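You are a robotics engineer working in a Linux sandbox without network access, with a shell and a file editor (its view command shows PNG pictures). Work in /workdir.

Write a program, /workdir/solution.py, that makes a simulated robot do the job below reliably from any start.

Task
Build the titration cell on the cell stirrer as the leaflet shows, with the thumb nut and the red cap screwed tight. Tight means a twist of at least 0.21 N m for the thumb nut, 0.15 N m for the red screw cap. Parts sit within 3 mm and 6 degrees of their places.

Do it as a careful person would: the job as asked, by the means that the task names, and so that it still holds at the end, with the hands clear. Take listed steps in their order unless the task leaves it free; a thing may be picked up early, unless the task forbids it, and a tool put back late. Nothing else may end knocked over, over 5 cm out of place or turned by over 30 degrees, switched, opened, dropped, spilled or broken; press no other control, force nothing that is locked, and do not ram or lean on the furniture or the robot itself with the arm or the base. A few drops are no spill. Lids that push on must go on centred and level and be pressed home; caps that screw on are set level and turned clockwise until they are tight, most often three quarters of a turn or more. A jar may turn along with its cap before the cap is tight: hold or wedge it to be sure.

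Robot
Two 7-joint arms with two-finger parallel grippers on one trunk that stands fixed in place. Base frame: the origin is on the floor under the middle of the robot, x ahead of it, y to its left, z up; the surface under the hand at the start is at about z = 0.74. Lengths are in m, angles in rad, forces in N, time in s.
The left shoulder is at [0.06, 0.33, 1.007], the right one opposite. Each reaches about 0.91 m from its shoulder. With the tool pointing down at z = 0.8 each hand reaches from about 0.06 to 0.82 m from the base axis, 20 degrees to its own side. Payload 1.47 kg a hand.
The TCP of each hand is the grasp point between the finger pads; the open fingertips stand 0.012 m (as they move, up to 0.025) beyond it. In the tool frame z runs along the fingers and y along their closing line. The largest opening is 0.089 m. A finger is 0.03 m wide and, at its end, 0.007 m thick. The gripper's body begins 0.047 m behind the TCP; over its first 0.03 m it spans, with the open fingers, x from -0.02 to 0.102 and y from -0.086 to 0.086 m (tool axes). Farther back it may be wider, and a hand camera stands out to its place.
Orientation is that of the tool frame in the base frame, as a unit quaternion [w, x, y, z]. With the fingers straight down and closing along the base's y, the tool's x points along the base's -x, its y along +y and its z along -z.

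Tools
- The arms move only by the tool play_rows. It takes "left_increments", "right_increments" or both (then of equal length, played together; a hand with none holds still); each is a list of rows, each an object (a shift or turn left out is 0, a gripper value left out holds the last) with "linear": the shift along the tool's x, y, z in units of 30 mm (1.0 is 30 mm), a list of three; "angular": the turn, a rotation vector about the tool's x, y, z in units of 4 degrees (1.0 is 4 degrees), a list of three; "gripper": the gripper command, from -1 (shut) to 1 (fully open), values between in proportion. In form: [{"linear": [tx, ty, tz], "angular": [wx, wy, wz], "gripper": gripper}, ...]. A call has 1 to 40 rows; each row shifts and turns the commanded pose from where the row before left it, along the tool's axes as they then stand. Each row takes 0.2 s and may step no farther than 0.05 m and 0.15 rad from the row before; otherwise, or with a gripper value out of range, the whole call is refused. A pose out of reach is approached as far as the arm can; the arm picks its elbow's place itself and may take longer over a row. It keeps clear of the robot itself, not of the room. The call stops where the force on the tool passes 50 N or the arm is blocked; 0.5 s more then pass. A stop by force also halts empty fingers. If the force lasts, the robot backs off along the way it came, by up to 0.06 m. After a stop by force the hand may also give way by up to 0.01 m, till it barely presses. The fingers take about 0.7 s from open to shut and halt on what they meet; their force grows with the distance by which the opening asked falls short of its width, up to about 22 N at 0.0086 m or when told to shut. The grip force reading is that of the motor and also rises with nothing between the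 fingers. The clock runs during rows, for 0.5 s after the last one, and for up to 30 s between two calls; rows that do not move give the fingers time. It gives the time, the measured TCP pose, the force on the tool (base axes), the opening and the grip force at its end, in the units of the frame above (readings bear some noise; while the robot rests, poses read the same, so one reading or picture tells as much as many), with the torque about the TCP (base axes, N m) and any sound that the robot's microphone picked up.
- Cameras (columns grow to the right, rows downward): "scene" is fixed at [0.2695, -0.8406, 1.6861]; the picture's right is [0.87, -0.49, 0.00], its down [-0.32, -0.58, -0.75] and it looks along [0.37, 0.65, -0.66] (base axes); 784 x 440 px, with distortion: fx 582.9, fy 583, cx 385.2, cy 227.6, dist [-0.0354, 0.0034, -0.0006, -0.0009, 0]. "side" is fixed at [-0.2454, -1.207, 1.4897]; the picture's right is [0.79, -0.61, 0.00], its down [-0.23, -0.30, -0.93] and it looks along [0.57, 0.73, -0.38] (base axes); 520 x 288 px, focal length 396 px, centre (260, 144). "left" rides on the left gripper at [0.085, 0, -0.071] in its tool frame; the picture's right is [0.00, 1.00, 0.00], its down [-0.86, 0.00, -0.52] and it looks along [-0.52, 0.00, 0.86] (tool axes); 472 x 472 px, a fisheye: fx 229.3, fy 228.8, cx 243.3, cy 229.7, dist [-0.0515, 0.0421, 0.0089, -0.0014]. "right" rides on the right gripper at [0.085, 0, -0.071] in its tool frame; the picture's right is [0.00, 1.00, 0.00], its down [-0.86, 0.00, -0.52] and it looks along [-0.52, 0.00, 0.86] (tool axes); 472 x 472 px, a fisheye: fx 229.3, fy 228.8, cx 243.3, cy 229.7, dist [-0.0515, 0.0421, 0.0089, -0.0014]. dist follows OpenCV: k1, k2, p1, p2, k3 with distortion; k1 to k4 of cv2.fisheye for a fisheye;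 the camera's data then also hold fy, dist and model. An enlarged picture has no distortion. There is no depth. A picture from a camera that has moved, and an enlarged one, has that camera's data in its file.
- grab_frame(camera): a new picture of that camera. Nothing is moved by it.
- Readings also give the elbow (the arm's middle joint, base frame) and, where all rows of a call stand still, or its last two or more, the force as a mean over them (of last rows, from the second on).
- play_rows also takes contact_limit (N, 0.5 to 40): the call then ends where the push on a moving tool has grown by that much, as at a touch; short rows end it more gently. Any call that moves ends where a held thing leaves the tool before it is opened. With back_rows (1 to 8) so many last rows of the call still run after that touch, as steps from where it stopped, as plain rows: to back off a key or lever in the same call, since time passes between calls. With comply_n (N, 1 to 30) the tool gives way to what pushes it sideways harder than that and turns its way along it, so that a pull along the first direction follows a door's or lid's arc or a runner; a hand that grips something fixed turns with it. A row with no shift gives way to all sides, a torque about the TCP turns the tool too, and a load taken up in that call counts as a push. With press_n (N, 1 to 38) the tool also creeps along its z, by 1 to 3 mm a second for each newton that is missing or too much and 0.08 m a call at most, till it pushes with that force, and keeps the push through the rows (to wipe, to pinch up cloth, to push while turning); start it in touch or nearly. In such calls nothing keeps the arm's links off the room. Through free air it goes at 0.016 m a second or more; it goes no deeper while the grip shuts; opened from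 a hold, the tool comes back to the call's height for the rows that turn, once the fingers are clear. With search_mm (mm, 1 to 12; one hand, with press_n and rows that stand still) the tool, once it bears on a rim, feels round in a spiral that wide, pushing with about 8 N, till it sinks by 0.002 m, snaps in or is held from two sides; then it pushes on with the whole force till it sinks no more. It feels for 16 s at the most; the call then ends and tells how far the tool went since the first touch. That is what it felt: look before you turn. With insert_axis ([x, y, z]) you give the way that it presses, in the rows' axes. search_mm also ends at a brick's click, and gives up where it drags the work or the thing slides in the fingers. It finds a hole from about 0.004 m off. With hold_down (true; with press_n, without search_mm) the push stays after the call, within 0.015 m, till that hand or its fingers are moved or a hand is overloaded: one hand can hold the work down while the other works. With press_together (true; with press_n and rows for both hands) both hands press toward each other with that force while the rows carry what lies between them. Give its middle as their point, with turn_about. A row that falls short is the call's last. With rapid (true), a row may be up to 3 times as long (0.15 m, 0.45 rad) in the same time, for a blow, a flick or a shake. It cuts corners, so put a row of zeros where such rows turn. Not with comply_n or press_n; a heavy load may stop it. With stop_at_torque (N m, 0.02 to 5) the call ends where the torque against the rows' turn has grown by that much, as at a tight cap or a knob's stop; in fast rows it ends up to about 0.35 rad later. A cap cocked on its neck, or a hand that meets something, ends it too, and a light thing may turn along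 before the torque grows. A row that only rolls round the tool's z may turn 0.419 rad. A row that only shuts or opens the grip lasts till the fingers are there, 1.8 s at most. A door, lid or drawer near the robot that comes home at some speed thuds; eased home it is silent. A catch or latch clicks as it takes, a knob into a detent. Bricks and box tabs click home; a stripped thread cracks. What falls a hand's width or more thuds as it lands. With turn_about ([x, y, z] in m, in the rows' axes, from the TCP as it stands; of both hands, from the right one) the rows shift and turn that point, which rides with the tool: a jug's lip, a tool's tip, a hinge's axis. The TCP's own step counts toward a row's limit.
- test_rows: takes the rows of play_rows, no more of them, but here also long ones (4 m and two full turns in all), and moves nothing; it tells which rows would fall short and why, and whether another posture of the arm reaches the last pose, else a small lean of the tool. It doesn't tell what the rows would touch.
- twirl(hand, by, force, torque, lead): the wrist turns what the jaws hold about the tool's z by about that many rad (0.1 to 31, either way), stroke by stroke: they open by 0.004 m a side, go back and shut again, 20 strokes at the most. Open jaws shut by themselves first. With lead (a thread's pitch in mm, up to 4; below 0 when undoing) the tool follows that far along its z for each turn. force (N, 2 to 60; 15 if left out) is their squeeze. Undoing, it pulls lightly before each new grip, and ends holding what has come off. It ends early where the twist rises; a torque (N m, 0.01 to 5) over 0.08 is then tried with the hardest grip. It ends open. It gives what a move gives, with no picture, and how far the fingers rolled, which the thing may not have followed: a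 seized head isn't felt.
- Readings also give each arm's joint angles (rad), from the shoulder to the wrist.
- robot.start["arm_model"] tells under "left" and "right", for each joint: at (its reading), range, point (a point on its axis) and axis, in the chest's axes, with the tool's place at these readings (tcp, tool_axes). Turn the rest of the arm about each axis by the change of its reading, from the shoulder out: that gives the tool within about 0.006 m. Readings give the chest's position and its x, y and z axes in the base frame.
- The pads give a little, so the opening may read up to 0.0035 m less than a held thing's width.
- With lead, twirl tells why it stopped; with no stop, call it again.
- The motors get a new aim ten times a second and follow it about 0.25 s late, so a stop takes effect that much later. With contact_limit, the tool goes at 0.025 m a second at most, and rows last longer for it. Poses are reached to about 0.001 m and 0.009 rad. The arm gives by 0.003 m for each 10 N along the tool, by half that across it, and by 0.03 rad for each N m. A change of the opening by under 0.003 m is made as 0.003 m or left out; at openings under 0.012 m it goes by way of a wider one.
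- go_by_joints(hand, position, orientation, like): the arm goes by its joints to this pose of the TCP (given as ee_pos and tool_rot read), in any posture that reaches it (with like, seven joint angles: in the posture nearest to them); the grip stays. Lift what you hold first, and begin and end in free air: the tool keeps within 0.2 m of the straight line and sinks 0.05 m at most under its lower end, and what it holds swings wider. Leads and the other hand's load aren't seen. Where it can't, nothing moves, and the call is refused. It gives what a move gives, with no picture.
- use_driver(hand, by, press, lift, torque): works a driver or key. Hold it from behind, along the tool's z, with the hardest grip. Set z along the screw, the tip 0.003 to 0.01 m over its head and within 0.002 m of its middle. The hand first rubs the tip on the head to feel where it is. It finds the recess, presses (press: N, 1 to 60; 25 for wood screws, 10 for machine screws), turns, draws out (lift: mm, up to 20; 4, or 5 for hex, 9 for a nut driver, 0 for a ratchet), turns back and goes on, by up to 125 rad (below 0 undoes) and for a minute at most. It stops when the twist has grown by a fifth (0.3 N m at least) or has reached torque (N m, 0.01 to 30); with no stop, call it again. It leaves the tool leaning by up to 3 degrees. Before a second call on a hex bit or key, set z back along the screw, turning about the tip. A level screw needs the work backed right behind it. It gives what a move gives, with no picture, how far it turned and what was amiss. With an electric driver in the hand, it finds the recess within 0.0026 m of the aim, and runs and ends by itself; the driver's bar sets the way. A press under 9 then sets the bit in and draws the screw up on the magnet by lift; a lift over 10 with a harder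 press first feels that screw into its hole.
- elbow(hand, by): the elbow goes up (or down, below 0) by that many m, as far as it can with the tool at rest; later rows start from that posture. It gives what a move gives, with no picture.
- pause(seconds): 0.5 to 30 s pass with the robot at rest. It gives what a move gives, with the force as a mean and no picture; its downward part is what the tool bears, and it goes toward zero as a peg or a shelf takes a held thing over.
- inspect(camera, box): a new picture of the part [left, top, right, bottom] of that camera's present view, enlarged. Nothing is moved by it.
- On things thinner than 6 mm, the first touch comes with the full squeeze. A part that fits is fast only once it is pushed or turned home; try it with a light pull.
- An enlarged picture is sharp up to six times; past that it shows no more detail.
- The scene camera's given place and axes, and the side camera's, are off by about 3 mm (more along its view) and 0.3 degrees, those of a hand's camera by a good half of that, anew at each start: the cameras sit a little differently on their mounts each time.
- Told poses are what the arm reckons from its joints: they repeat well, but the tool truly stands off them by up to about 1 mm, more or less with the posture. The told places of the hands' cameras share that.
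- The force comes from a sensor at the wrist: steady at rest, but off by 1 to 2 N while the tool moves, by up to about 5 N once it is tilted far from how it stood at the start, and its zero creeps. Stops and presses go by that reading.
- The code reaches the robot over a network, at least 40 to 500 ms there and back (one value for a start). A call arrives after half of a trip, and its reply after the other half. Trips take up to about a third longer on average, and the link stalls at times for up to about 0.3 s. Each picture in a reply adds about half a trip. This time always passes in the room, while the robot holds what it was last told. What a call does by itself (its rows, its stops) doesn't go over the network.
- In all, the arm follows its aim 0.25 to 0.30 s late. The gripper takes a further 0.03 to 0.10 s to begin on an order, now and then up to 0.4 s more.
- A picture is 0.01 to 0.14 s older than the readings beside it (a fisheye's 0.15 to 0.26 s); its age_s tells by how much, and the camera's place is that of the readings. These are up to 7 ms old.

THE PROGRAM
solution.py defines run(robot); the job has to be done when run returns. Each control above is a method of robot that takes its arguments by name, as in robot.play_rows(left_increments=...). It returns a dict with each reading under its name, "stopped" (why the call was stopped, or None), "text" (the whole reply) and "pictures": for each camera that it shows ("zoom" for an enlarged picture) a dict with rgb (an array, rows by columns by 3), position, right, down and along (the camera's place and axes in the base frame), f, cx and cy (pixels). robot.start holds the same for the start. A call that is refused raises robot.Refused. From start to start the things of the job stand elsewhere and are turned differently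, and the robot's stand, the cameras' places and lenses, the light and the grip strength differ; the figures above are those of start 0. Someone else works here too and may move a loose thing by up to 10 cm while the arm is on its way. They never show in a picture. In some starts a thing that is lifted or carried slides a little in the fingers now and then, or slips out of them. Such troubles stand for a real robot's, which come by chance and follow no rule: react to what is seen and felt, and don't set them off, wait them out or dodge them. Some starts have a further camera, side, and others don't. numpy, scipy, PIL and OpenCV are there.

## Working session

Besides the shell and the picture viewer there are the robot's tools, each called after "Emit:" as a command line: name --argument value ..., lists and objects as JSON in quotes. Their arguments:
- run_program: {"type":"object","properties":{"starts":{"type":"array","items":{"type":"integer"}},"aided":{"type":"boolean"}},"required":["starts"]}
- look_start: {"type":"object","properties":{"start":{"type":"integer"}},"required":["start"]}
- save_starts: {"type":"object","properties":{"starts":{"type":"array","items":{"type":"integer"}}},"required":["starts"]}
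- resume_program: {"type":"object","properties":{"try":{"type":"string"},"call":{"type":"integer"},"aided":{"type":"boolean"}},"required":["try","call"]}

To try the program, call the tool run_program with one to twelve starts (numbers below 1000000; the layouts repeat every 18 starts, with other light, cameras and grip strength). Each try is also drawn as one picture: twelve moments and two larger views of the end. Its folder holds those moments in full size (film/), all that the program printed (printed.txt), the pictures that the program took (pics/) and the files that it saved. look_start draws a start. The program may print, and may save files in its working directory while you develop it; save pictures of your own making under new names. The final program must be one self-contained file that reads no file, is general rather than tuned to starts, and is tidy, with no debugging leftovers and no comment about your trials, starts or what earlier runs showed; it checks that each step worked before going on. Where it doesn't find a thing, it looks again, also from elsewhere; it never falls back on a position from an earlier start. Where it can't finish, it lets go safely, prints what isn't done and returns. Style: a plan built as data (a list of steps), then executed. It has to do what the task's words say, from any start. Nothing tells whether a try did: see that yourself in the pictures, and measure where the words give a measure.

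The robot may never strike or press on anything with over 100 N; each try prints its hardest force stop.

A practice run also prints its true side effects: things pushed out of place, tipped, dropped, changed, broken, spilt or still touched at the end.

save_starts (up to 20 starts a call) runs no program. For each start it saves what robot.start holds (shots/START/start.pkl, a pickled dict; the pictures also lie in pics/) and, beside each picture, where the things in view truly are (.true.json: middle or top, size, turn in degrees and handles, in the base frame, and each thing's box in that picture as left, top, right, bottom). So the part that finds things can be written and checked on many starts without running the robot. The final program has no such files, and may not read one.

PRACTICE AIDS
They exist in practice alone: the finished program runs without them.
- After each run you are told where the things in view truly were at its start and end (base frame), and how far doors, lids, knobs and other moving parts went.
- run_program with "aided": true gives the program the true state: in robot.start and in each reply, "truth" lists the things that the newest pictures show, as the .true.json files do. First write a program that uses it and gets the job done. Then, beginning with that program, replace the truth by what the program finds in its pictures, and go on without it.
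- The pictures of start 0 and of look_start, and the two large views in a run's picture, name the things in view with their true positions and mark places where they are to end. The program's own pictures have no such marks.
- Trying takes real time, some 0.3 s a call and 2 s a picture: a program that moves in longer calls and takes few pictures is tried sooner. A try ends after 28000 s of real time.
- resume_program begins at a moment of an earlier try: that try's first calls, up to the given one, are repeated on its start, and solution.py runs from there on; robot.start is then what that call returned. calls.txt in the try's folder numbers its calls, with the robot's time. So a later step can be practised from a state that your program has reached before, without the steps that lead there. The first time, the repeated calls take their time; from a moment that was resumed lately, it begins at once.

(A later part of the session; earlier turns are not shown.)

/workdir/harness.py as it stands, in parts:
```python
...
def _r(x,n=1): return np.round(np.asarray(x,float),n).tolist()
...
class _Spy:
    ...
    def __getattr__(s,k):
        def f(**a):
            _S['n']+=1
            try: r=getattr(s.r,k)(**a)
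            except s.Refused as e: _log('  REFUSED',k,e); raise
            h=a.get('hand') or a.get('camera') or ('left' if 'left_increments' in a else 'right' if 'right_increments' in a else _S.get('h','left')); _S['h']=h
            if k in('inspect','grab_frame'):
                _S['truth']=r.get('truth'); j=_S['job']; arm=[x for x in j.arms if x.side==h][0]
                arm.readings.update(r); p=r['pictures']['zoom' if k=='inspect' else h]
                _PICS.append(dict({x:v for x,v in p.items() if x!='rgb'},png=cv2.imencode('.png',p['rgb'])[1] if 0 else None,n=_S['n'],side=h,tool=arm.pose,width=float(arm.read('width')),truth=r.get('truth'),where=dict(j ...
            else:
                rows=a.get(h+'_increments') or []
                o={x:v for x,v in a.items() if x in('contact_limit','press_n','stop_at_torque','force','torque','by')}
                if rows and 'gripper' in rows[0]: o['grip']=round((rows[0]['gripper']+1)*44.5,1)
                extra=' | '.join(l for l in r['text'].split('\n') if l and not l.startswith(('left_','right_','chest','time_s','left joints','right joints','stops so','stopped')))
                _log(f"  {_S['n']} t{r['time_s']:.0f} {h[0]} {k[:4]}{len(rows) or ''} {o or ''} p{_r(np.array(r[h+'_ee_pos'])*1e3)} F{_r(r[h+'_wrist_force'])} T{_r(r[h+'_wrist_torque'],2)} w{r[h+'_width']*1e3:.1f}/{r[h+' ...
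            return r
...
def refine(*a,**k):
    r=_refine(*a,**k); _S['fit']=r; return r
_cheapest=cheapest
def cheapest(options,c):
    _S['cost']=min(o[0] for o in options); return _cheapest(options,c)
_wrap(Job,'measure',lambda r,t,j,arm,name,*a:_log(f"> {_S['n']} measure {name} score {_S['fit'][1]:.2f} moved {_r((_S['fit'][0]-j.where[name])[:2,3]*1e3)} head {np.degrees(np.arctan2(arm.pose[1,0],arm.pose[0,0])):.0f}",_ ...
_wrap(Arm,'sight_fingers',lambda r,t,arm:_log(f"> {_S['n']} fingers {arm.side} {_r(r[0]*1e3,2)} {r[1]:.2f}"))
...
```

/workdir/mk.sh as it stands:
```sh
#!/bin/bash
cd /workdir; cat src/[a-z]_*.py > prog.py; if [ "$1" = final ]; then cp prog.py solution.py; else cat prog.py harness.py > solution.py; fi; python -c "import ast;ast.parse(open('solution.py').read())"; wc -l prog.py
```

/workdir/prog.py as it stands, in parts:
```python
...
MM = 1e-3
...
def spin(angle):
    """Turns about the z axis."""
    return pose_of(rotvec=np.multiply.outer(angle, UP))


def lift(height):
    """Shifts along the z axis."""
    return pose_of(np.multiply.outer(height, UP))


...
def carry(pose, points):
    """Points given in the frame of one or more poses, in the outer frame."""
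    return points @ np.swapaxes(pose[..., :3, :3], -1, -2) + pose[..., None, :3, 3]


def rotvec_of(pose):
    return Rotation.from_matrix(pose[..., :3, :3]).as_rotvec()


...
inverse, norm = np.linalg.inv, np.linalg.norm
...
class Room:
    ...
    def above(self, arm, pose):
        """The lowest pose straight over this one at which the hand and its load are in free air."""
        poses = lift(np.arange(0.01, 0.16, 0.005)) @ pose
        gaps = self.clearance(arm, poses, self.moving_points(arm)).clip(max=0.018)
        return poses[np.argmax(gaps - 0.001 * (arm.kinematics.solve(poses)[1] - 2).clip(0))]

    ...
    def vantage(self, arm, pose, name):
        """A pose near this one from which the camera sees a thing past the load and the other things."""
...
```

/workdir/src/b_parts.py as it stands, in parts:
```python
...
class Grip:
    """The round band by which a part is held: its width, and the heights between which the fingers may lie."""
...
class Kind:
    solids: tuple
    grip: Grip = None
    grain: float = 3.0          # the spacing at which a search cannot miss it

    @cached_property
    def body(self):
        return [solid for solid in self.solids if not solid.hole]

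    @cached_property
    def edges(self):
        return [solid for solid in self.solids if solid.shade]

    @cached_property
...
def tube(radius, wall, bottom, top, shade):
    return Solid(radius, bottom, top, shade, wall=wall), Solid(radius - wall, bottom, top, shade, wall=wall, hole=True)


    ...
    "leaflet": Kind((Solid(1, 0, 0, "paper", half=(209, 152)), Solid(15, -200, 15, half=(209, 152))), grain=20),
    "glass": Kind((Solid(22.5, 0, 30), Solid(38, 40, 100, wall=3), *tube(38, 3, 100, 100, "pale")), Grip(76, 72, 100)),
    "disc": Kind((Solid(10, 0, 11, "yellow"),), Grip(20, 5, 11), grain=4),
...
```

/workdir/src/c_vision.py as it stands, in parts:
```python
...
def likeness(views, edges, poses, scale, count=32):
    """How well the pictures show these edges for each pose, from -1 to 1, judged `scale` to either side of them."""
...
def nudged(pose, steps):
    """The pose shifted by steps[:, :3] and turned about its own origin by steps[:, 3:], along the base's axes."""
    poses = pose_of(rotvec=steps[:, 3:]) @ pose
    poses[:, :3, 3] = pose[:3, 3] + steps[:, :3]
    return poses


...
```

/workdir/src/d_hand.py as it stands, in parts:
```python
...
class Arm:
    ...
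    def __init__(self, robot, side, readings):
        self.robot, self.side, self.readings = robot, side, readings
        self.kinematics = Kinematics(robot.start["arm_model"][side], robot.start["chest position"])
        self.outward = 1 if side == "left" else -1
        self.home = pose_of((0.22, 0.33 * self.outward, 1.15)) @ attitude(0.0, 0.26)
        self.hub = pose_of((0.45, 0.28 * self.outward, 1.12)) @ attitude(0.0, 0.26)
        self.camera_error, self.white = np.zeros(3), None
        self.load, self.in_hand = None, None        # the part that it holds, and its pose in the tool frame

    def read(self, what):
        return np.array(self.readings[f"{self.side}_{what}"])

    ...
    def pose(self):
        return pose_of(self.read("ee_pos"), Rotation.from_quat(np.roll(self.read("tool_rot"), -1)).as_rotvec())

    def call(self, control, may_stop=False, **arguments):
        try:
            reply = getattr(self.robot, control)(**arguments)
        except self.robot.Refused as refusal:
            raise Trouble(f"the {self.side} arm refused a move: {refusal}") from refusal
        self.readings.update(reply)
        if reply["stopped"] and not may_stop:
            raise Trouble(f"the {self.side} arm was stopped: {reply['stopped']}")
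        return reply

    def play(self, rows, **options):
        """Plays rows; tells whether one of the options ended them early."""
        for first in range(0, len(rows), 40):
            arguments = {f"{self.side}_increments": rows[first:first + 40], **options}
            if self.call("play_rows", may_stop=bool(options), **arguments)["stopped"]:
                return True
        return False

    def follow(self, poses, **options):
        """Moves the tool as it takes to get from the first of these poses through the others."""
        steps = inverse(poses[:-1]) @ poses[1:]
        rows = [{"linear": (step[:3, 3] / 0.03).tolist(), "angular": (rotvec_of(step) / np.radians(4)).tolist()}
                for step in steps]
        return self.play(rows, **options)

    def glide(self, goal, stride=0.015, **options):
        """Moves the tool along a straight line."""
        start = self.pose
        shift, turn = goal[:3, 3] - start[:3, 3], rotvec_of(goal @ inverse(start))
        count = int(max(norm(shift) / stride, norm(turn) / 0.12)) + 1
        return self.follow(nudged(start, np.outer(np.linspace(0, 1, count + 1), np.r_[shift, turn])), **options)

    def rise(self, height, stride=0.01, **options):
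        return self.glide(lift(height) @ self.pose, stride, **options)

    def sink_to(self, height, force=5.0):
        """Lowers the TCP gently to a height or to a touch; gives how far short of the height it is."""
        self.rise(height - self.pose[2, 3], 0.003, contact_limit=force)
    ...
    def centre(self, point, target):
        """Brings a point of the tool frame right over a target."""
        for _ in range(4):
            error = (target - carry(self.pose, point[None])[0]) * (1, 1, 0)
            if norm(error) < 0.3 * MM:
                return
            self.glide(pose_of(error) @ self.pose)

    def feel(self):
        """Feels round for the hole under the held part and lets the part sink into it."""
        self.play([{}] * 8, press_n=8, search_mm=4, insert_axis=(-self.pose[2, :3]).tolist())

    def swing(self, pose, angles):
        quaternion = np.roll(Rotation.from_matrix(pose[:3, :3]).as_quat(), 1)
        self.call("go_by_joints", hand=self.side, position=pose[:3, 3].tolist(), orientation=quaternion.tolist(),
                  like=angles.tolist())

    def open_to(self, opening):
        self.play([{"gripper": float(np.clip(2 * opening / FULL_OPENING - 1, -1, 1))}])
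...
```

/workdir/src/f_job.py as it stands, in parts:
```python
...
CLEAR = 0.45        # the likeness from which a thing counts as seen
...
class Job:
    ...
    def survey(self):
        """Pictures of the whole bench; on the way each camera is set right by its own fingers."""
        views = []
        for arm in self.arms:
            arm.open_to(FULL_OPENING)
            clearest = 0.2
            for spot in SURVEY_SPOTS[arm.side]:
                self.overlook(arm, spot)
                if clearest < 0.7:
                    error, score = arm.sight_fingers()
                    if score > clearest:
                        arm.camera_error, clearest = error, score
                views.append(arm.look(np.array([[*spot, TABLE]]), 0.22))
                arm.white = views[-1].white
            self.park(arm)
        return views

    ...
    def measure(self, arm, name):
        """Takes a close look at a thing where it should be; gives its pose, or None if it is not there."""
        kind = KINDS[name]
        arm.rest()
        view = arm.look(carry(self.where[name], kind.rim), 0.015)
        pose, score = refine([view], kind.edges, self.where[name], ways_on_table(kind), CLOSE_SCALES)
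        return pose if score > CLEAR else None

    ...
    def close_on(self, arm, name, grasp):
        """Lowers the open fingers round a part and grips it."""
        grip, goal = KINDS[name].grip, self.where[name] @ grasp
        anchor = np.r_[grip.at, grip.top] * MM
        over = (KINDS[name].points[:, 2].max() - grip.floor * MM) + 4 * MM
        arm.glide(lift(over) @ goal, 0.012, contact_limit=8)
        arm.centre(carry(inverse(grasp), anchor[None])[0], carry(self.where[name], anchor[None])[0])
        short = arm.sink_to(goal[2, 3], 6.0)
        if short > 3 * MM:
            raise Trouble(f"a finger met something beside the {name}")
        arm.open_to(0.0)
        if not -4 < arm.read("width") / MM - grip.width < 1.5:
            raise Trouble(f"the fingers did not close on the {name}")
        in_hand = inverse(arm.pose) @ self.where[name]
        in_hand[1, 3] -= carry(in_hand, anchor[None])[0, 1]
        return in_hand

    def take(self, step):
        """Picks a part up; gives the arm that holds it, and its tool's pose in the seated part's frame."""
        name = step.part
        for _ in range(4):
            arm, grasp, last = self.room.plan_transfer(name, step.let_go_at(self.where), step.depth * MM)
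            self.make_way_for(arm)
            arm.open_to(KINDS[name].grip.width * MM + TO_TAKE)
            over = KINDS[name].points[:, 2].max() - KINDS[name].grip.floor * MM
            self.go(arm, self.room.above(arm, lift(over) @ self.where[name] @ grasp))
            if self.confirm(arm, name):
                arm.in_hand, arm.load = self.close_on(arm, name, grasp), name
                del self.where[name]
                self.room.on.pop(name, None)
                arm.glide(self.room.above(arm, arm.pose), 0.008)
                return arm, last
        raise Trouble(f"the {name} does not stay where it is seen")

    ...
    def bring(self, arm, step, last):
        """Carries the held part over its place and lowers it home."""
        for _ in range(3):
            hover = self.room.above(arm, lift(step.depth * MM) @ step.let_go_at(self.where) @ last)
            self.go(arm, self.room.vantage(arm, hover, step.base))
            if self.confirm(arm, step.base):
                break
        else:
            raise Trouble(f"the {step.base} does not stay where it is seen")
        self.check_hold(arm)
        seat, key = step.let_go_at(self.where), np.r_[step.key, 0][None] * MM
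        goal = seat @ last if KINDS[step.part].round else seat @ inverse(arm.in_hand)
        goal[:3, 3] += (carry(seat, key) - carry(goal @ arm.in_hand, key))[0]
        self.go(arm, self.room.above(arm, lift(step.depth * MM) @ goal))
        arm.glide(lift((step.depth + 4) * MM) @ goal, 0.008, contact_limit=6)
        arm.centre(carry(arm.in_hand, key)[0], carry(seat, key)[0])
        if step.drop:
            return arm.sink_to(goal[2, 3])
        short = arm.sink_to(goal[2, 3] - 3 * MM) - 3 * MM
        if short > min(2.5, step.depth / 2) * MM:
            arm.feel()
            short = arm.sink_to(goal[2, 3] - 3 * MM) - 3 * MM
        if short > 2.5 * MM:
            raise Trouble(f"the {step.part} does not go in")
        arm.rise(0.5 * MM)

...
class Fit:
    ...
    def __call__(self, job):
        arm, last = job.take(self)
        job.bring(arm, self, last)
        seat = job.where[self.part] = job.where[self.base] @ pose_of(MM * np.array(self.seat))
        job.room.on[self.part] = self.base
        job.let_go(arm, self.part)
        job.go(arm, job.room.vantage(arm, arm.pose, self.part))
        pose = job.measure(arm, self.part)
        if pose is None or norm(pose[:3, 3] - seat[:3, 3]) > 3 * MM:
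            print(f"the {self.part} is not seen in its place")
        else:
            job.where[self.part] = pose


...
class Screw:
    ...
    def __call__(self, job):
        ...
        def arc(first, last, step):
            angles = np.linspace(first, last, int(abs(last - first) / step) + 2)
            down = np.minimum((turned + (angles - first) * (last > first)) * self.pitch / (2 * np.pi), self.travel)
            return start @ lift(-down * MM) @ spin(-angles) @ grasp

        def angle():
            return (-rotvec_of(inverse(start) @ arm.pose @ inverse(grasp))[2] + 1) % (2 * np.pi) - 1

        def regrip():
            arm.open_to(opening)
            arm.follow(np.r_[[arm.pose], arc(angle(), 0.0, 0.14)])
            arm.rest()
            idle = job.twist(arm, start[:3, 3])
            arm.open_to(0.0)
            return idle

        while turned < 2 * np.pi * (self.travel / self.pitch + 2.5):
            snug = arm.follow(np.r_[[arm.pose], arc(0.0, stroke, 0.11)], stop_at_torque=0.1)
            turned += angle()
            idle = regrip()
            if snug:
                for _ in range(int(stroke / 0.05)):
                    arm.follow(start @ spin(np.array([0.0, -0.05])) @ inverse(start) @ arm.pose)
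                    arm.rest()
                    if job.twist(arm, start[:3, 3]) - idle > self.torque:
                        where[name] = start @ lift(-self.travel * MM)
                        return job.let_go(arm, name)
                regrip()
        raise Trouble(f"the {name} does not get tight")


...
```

```bash
cd /workdir && python - <<'E'
s=open('src/d_hand.py').read()
s=s.replace('''        self.load, self.in_hand = None, None        # the part that it holds, and its pose in the tool frame
''','''        self.load, self.in_hand = None, None        # the part that it holds, and its pose in the tool frame
        self.aim = self.pose                        # the commanded pose
''')
s=s.replace('''        if reply["stopped"] and not may_stop:
            raise''','''        if reply["stopped"]:
            self.aim = self.pose
        if reply["stopped"] and not may_stop:
            raise''')
a=s.index("    def follow("); b=s.index("    def feel(")
s=s[:a]+'''    def follow(self, poses, **options):
        """Moves the tool through poses, one row for each."""
        steps, self.aim = inverse(np.r_[[self.aim], poses[:-1]]) @ poses, poses[-1]
        rows = [{"linear": (step[:3, 3] / 0.03).tolist(), "angular": (rotvec_of(step) / np.radians(4)).tolist()}
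                for step in steps]
        return self.play(rows, **options)

    def glide(self, goal, stride=0.015, **options):
        """Moves the tool along a straight line."""
        shift, turn = (goal - self.aim)[:3, 3], rotvec_of(goal @ inverse(self.aim))
        count = int(max(norm(shift) / stride, norm(turn) / 0.12)) + 1
        return self.follow(nudged(self.aim, np.outer(np.arange(1, count + 1) / count, np.r_[shift, turn])), **options)

    def sink_to(self, height, force=5.0):
        """Lowers the TCP gently to a height or to a touch; gives how far short of the height it is."""
        self.glide(lift(height - self.aim[2, 3]) @ self.aim, 0.003, contact_limit=force)
        return self.pose[2, 3] - height

'''+s[b:]
s=s.replace('''insert_axis=(-self.pose[2, :3]).tolist())
''','''insert_axis=(-self.aim[2, :3]).tolist())
        self.aim = self.pose
''')
s=s.replace('''                  like=angles.tolist())
''','''                  like=angles.tolist())
        self.aim = pose
''')
open('src/d_hand.py','w').write(s)
s=open('src/f_job.py').read()
s=s.replace('''        arm.centre(carry(inverse(grasp), anchor[None])[0], carry(self.where[name], anchor[None])[0])
''','').replace('''        arm.centre(carry(arm.in_hand, key)[0], carry(seat, key)[0])
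''','').replace("arm.rise(0.5 * MM)","arm.glide(lift(0.5 * MM) @ arm.aim)")
s=s.replace("self.room.above(arm, arm.pose)","self.room.above(arm, arm.aim)").replace("job.room.vantage(arm, arm.pose,","job.room.vantage(arm, arm.aim,")
s=s.replace("arm.follow(np.r_[[arm.pose], arc(angle(), 0.0, 0.14)])","arm.follow(arc(angle(), 0.0, 0.14))").replace("arm.follow(np.r_[[arm.pose], arc(0.0, stroke, 0.11)], stop_at_torque=0.1)","arm.follow(arc(0.0, stroke, 0.11)[1:], stop_at_torque=0.1)")
s=s.replace("arm.follow(start @ spin(np.array([0.0, -0.05])) @ inverse(start) @ arm.pose)","arm.glide(start @ spin(-0.05) @ inverse(start) @ arm.aim)")
s=s.replace('''        return pose if score > CLEAR else None''','''        return pose if likeness([view], kind.edges, pose[None], 2 * MM)[0] > kind.clear else None''')
s=s.replace("        pose, score = refine([view], kind.edges, self.where[name]","        pose, _ = refine([view], kind.edges, self.where[name]")
s=s.replace("if clearest < 0.7:","if clearest < 0.6:")
open('src/f_job.py','w').write(s)
s=open('src/b_parts.py').read()
s=s.replace('''    grain: float = 3.0          # the spacing at which a search cannot miss it
''','''    grain: float = 3.0          # the spacing at which a search cannot miss it
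    clear: float = 0.35         # the likeness from which a close look has seen it
''').replace('''*tube(38, 3, 100, 100, "pale")), Grip(76, 72, 100)),''','''*tube(38, 3, 100, 100, "pale")), Grip(76, 72, 100),
                  clear=0.22),''')
open('src/b_parts.py','w').write(s)
s=open('harness.py').read()
s=s.replace("_cheapest=cheapest","_likeness=likeness\ndef likeness(*a,**k):\n    r=_likeness(*a,**k); _S['like']=r[0]; return r\n_cheapest=cheapest").replace("score {_S['fit'][1]:.2f} moved","score {_S['fit'][1]:.2f}/{_S['like']:.2f} moved")
s=s.replace(""" p{_r(np.array(r[h+'_ee_pos'])*1e3)} F""",""" p{_r(np.array(r[h+'_ee_pos'])*1e3)} d{_r((np.array(r[h+'_ee_pos'])-[x for x in _S['job'].arms if x.side==h][0].aim[:3,3])*1e3) if k!='go_by_joints' else ''} F""")
open('harness.py','w').write(s)
E
./mk.sh
```

```text
965 prog.py
```

Emit:
run_program --starts '[4,13,2]' --aided true

```text
start 4: the program ran to its end; ended at 137 s after 98 calls; force stops 0; side effects: none; picture: runs/017_start4/film.png
truly, at the start (base frame, m): cell stirrer middle [0.386, -0.149, 0.831], turned 114.0 degrees; glass cell body middle [0.383, 0.099, 0.79], turned 38.0 degrees; stirring disc middle [0.608, 0.143, 0.745], turned 132.0 degrees; cell lid middle [0.469, 0.301, 0.76], turned -99.0 degrees; rubber septum middle [0.565, -0.304, 0.774], turned -99.0 degrees; wide joint sleeve middle [0.582, -0.185, 0.772], turned -99.0 degrees; narrow joint sleeve middle [0.576, -0.225, 0.772], turned -99.0 degrees; narrow joint sleeve middle [0.571, -0.265, 0.772], turned -99.0 degrees; generator electrode middle [0.678, -0.075, 0.785], turned 149.0 degrees; orange drying tube middle [0.628, -0.233, 0.793], turned -99.0 degrees; black indicator electrode middle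 [0.622, -0.272, 0.796], turned -99.0 degrees; gas inlet tube middle [0.616, -0.312, 0.794], turned -99.0 degrees; thumb nut middle [0.407, -0.036, 0.748], turned 164.0 degrees; red screw cap middle [0.605, 0.025, 0.751], turned -106.0 degrees; electrode holder middle [0.599, -0.249, 0.757], turned -99.0 degrees; turntable knob middle [0.5, -0.495, 0.748], turned 90.0 degrees
truly, at the end (base frame, m): cell stirrer middle [0.386, -0.149, 0.831], turned 114.0 degrees; glass cell body middle [0.401, -0.142, 0.832], turned 12.0 degrees; stirring disc middle [0.403, -0.137, 0.791], turned 98.0 degrees; cell lid middle [0.469, 0.301, 0.76], turned -99.0 degrees; rubber septum middle [0.565, -0.304, 0.774], turned -99.0 degrees; wide joint sleeve middle [0.582, -0.185, 0.772], turned -99.0 degrees; narrow joint sleeve middle [0.576, -0.225, 0.772], turned -99.0 degrees; narrow joint sleeve middle [0.571, -0.265, 0.772], turned -99.0 degrees; generator electrode middle [0.678, -0.075, 0.785], turned 149.0 degrees; orange drying tube middle [0.628, -0.233, 0.793], turned -99.0 degrees; black indicator electrode middle [0.622, -0.272, 0.796], turned -99.0 degrees; gas inlet tube middle [0.616, -0.312, 0.794], turned -99.0 degrees; thumb nut middle [0.407, -0.036, 0.748], turned 164.0 degrees; red screw cap middle [0.605, 0.025, 0.751], turned -106.0 degrees
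the disc is not seen in its place
EXC fit the lid Trouble('the lid does not stay where it is seen')

start 13: the program ran to its end; ended at 172 s after 98 calls; force stops 0; side effects: kc lid is still touched; picture: runs/017_start13/film.png
truly, at the start (base frame, m): cell stirrer middle [0.502, -0.011, 0.831], turned -95.0 degrees; glass cell body middle [0.563, 0.33, 0.79], turned 27.0 degrees; stirring disc middle [0.463, 0.118, 0.745], turned -43.0 degrees; cell lid middle [0.782, 0.247, 0.76], turned -87.0 degrees; rubber septum middle [0.55, -0.292, 0.774], turned -100.0 degrees; wide joint sleeve middle [0.571, -0.174, 0.772], turned -100.0 degrees; narrow joint sleeve middle [0.564, -0.213, 0.772], turned -100.0 degrees; narrow joint sleeve middle [0.557, -0.253, 0.772], turned -100.0 degrees; generator electrode middle [0.572, -0.108, 0.785], turned 62.0 degrees; orange drying tube middle [0.615, -0.222, 0.793], turned -100.0 degrees; black indicator electrode middle [0.608, -0.261, 0.796], turned -100.0 degrees; gas inlet tube middle [0.602, -0.301, 0.794], turned -100.0 degrees; thumb nut middle [0.632, 0.233, 0.748], turned -134.0 degrees; red screw cap middle [0.585, 0.144, 0.751], turned -107.0 degrees; electrode holder middle [0.586, -0.237, 0.757], turned -100.0 degrees; cell leaflet middle [0.815, -0.074, 0.873], turned -95.0 degrees
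truly, at the end (base frame, m): cell stirrer middle [0.502, -0.011, 0.831], turned -95.0 degrees; glass cell body middle [0.483, -0.009, 0.832], turned 1.0 degrees; stirring disc middle [0.485, -0.003, 0.791], turned -128.0 degrees; cell lid middle [0.613, 0.074, 1.053], turned -104.0 degrees; rubber septum middle [0.55, -0.292, 0.774], turned -100.0 degrees; wide joint sleeve middle [0.571, -0.174, 0.772], turned -100.0 degrees; narrow joint sleeve middle [0.564, -0.213, 0.772], turned -100.0 degrees; narrow joint sleeve middle [0.557, -0.253, 0.772], turned -100.0 degrees; generator electrode middle [0.572, -0.108, 0.785], turned 62.0 degrees; orange drying tube middle [0.615, -0.222, 0.793], turned -100.0 degrees; black indicator electrode middle [0.608, -0.261, 0.796], turned -100.0 degrees; gas inlet tube middle [0.602, -0.301, 0.794], turned -100.0 degrees; thumb nut middle [0.632, 0.233, 0.748], turned -134.0 degrees; red screw cap middle [0.585, 0.144, 0.751], turned -107.0 degrees; cell leaflet middle [0.815, -0.074, 0.873], turned -95.0 degrees
the disc is not seen in its place
EXC fit the lid Trouble('the stirrer is not to be seen')

start 2: the program ran to its end; ended at 951 s after 693 calls; force stops 0; side effects: none; picture: runs/017_start2/film.png
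truly, at the start (base frame, m): cell stirrer middle [0.597, 0.02, 0.831], turned -106.0 degrees; glass cell body middle [0.441, 0.115, 0.79], turned 175.0 degrees; stirring disc middle [0.523, -0.131, 0.745], turned -29.0 degrees; cell lid middle [0.661, 0.195, 0.76], turned -76.0 degrees; rubber septum middle [0.638, -0.289, 0.774], turned -77.0 degrees; wide joint sleeve middle [0.61, -0.172, 0.772], turned -77.0 degrees; narrow joint sleeve middle [0.619, -0.211, 0.772], turned -77.0 degrees; narrow joint sleeve middle [0.629, -0.25, 0.772], turned -77.0 degrees; generator electrode middle [0.678, -0.12, 0.785], turned 57.0 degrees; orange drying tube middle [0.67, -0.199, 0.793], turned -77.0 degrees; black indicator electrode middle [0.679, -0.238, 0.796], turned -77.0 degrees; gas inlet tube middle [0.688, -0.277, 0.794], turned -77.0 degrees; thumb nut middle [0.547, -0.188, 0.748], turned -61.0 degrees; red screw cap middle [0.382, -0.087, 0.751], turned -180.0 degrees; electrode holder middle [0.649, -0.225, 0.757], turned -77.0 degrees; turntable knob middle [0.5, -0.495, 0.748], turned 90.0 degrees
truly, at the end (base frame, m): cell stirrer middle [0.625, 0.021, 0.831], turned -103.0 degrees; glass cell body middle [0.609, 0.025, 0.832], turned -179.0 degrees; stirring disc middle [0.601, 0.03, 0.791], turned 8.0 degrees; cell lid middle [0.626, 0.02, 0.896], turned -103.0 degrees; rubber septum middle [0.638, -0.289, 0.774], turned -77.0 degrees; wide joint sleeve middle [0.61, -0.172, 0.772], turned -77.0 degrees; narrow joint sleeve middle [0.619, -0.211, 0.772], turned -77.0 degrees; narrow joint sleeve middle [0.629, -0.25, 0.772], turned -77.0 degrees; generator electrode middle [0.678, -0.12, 0.785], turned 57.0 degrees; orange drying tube middle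 [0.67, -0.199, 0.793], turned -77.0 degrees; black indicator electrode middle [0.679, -0.238, 0.796], turned -77.0 degrees; gas inlet tube middle [0.688, -0.277, 0.794], turned -77.0 degrees; thumb nut middle [0.674, 0.009, 0.918], turned -28.0 degrees; red screw cap middle [0.382, -0.087, 0.751], turned -180.0 degrees; cell leaflet middle [0.864, -0.037, 0.873], turned -94.0 degrees; electrode holder middle [0.649, -0.225, 0.757], turned -77.0 degrees
the disc is not seen in its place
EXC screw the thumb nut tight Trouble('the thumb nut does not get tight')
```

```bash
cd /workdir; ls; wc -l src/*.py; cat mk.sh; cat src/a_base.py src/b_parts.py
```

```text
col.py
dev.py
e1.py
e10.py
e11.py
e2.py
e3.py
e4.py
e5.py
e6.py
e7.py
e8.py
e9.py
fing.py
fing2.py
harness.py
lay.py
mk.sh
mo.py
mont.py
ortho.py
pics
pk.py
prog.py
runs
rv.py
shots
solution.py
src
start0
summ.py
t.py
tp.py
tv.py
v
   66 src/a_base.py
  152 src/b_parts.py
  124 src/c_vision.py
  185 src/d_hand.py
  150 src/e_room.py
  288 src/f_job.py
  965 total
#!/bin/bash
cd /workdir; cat src/[a-z]_*.py > prog.py; if [ "$1" = final ]; then cp prog.py solution.py; else cat prog.py harness.py > solution.py; fi; python -c "import ast;ast.parse(open('solution.py').read())"; wc -l prog.py
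"""Builds the titration cell on its stirrer, as the leaflet shows.

Shapes are given in mm in a thing's own frame; all else is in m and rad. A pose is a 4 x 4 matrix in the base frame.
"""
import itertools
from dataclasses import dataclass
from functools import cache, cached_property

import cv2
import numpy as np
from scipy.spatial.transform import Rotation

MM = 1e-3
UP = np.array([0.0, 0.0, 1.0])
TABLE = 0.74
BENCH = np.array([[0.28, -0.46], [0.92, 0.47]])     # the part of the table where the kit may stand
LEFT_WALL, FRONT_WALL = 0.49, 0.99


class Trouble(Exception):
    """Something did not go as it should have."""


# ---------------------------------------------------------------- poses

def pose_of(position=(0.0, 0.0, 0.0), rotvec=(0.0, 0.0, 0.0)):
    """Poses from positions and rotation vectors; either may be an array of them."""
    position, rotvec = np.broadcast_arrays(np.asarray(position, float), np.asarray(rotvec, float))
    pose = np.tile(np.eye(4), position.shape[:-1] + (1, 1))
    pose[..., :3, :3] = Rotation.from_rotvec(rotvec.reshape(-1, 3).copy()).as_matrix().reshape(rotvec.shape + (3,))
    pose[..., :3, 3] = position
    return pose


def spin(angle):
    """Turns about the z axis."""
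    return pose_of(rotvec=np.multiply.outer(angle, UP))


def lift(height):
    """Shifts along the z axis."""
    return pose_of(np.multiply.outer(height, UP))


def attitude(heading, lean):
    """The tool with its camera toward `heading` and its fingers leaning that way from straight down."""
    return spin(heading) @ np.diag([1.0, -1.0, -1.0, 1.0]) @ pose_of(rotvec=np.multiply.outer(lean, [0, 1, 0]))


def carry(pose, points):
    """Points given in the frame of one or more poses, in the outer frame."""
    return points @ np.swapaxes(pose[..., :3, :3], -1, -2) + pose[..., None, :3, 3]


def rotvec_of(pose):
    return Rotation.from_matrix(pose[..., :3, :3]).as_rotvec()


def lattice(low, high, spacing=np.inf):
    """Points that fill the box between two corners; only its corners if no spacing is given."""
    counts = np.maximum(2, np.ceil(np.abs(np.subtract(high, low)) / spacing) + 1).astype(int)
    axes = [np.unique(np.linspace(a, b, n)) for a, b, n in zip(low, high, counts)]
    return np.stack(np.meshgrid(*axes, indexing="ij"), -1).reshape(-1, len(axes))


inverse, norm = np.linalg.inv, np.linalg.norm


# ---------------------------------------------------------------- the kit

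FAR = 0.025     # a gap of this size is as good as any


@dataclass(frozen=True)
class Solid:
    """An upright prism whose outline is a circle or, with `half`, a rounded rectangle."""
    radius: float
    bottom: float
    top: float
    shade: str = ""             # how it stands out in a picture, if it is looked for
    at: tuple = (0, 0)
    half: tuple = (0, 0)
    wall: float = np.inf        # its thickness, if it is a tube
    hole: bool = False

    def outline(self, count):
        """Points round the outline, and the normals there that lead out of the material."""
        angle = (np.arange(count) + 0.5) * 2 * np.pi / count
        ray = np.stack([np.cos(angle), np.sin(angle)], 1)
        if any(self.half):
            ray *= np.add(self.half, self.radius) / np.abs(ray).max(1, keepdims=True)
        core = np.clip(ray, np.negative(self.half), self.half)
        normal = (ray - core) / norm(ray - core, axis=1, keepdims=True)
        return (self.at + core + self.radius * normal) * MM, -normal if self.hole else normal

    def probes(self, eyes, scale, count):
        """For each eye, points just inside and just outside of the edge that it shows against its background."""
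        point, normal = self.outline(count)
        sight = eyes[:, None, :2] - point
        facing = np.clip(4 * (sight * normal).sum(2) / np.hypot(sight[..., 0], sight[..., 1]), -1, 1)
        height = MM * (self.top + self.bottom - facing * (self.top - self.bottom))[..., None] / 2 * UP
        return [np.c_[point + step * normal, np.zeros(count)] + height
                for step in (-min(scale, self.wall * MM / 2), scale)]

    def hull(self, levels=2):
        """Points on its side."""
        return np.concatenate([np.c_[self.outline(16)[0], np.full(16, z * MM)]
                               for z in np.linspace(self.bottom, self.top, levels)])

    def gap(self, points, upward):
        """Distance of points from it, with the room under it filled in; gaps over it count `upward` times."""
        x, y, z = points.T / MM
        beside = np.hypot(np.maximum(np.abs(x - self.at[0]) - self.half[0], 0),
                          np.maximum(np.abs(y - self.at[1]) - self.half[1], 0)) - self.radius
        beside = np.maximum(beside, -beside - self.wall)
        over = upward * np.maximum(z - self.top, min(self.bottom, 0) - z)
        return MM * np.where((beside > 0) & (over > 0), np.hypot(beside, over), np.maximum(beside, over))


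@dataclass(frozen=True)
class Line:
    """A straight edge, with the way that leads out of the material."""
    start: tuple
    end: tuple
    outward: tuple
    shade: str

    def probes(self, eyes, scale, count):
        points = np.tile(MM * np.linspace(self.start, self.end, count), (len(eyes), 1, 1))
        return [points + step * np.array(self.outward) for step in (-scale, scale)]


@dataclass(frozen=True)
class Grip:
    """The round band by which a part is held: its width, and the heights between which the fingers may lie."""
    width: float
    floor: float
    top: float
    at: tuple = (0, 0)


@dataclass(frozen=True)
class Kind:
    solids: tuple
    grip: Grip = None
    grain: float = 3.0          # the spacing at which a search cannot miss it
    clear: float = 0.35         # the likeness from which a close look has seen it

    @cached_property
    def body(self):
        return [solid for solid in self.solids if not solid.hole]

    @cached_property
    def edges(self):
        return [solid for solid in self.solids if solid.shade]

    @cached_property
    def points(self):
        return np.concatenate([solid.hull(4) for solid in self.body])

    @cached_property
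    def rim(self):
        """Points on the upper edges by which it is known."""
        return np.concatenate([solid.hull()[16::2] for solid in self.edges])

    @cached_property
    def extent(self):
        return norm(self.points[:, :2], axis=1).max()

    @cached_property
    def round(self):
        return not any(any(solid.at + solid.half) for solid in self.solids)

    def gap(self, pose, points, upward=1.0):
        """Distance of points from such a thing, where that is small enough to matter."""
        local = carry(inverse(pose).astype(np.float32), points)
        near = (np.abs(local[:, 0]) < self.extent + FAR) & (np.abs(local[:, 1]) < self.extent + FAR)
        near &= local[:, 2] < self.points[:, 2].max() + FAR
        gaps = np.full(len(points), FAR, np.float32)
        gaps[near] = np.min([solid.gap(local[near], upward) for solid in self.body], 0)
        return gaps


def tube(radius, wall, bottom, top, shade):
    return Solid(radius, bottom, top, shade, wall=wall), Solid(radius - wall, bottom, top, shade, wall=wall, hole=True)


POST, NECK, WIDE_PORT, LEFT_PORT, RIGHT_PORT = (0, 68), (0, -27), (0, 20.5), (-25.5, -2.3), (25.5, -2.3)
NARROW_SLEEVE = Kind((Solid(6.6, 0, 12), Solid(9.5, 12, 21, "grey")), Grip(19, 13.2, 21))
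KINDS = {
    "stirrer": Kind((*tube(28.5, 5, 42, 54, "dark"), Solid(3, 40, 42, "pale", (0, 18), (52, 72)),
                     Solid(7, 42, 141, at=POST), Solid(4, 141, 181, at=POST))),
    "rack": Kind((Solid(2, 0, 34, "wood", half=(80, 44)),), grain=10),
    "leaflet": Kind((Solid(1, 0, 0, "paper", half=(209, 152)), Solid(15, -200, 15, half=(209, 152))), grain=20),
    "glass": Kind((Solid(22.5, 0, 30), Solid(38, 40, 100, wall=3), *tube(38, 3, 100, 100, "pale")), Grip(76, 72, 100),
                  clear=0.22),
    "disc": Kind((Solid(10, 0, 11, "yellow"),), Grip(20, 5, 11), grain=4),
    "lid": Kind((Solid(43.5, 0, 19, "blue"), Solid(11, 8, 36, "blue", POST), Solid(9, 19, 41, at=NECK),
                 Solid(2, 8, 19, at=(0, 52), half=(12, 10)), Solid(11, 7, 19, "blue", WIDE_PORT, hole=True),
                 Solid(7.1, 7, 19, "blue", LEFT_PORT, hole=True), Solid(7.1, 7, 19, "blue", RIGHT_PORT, hole=True)),
                Grip(18, 22, 41, NECK), grain=6),
    "thumb nut": Kind((Solid(9, 0, 4), Solid(14, 4, 16, "dark")), Grip(28, 2.5, 16), grain=4),
    "septum": Kind((Solid(4.5, 0, 7), Solid(8.3, 7, 15, "grey")), Grip(17, 8.2, 15)),
    "red cap": Kind((Solid(13.5, 0, 22, "red"),), Grip(27, 5, 22), grain=4),
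    "left sleeve": NARROW_SLEEVE,
    "right sleeve": NARROW_SLEEVE,
    "wide sleeve": Kind((Solid(10.6, 0, 12), Solid(13.5, 12, 21, "grey")), Grip(27, 13.2, 21)),
    "black electrode": Kind((Solid(4.5, 0, 64), Solid(7.5, 64, 96, "dark"), Solid(5, 96, 104, "yellow")),
                            Grip(15, 74, 96)),
    "gas tube": Kind((Solid(4.5, 0, 64), Solid(7.5, 64, 90, "purple"), Solid(3.3, 90, 100)), Grip(15, 72, 90)),
    "generator": Kind((Solid(8.5, 0, 64), Solid(12, 64, 90, "green")), Grip(24, 72, 90), grain=4),
    "drying tube": Kind((Solid(5.3, 0, 12), Solid(11, 12, 52), Solid(8.5, 52, 62, "pale")), Grip(22, 30, 52)),
}
LOOSE = ("stirrer", "rack", "leaflet", "glass", "disc", "lid", "thumb nut", "red cap", "generator")
RACKED = {"wide sleeve": (-60, -26, 22), "left sleeve": (-20, -26, 22), "right sleeve": (20, -26, 22),
          "septum": (60, -26, 27), "drying tube": (-20, 26, 22), "black electrode": (20, 26, 4),
          "gas tube": (60, 26, 4)}
LEAFLET_STANCE = pose_of((0, 0, 0.1325), (np.radians(60), 0, 0))
```

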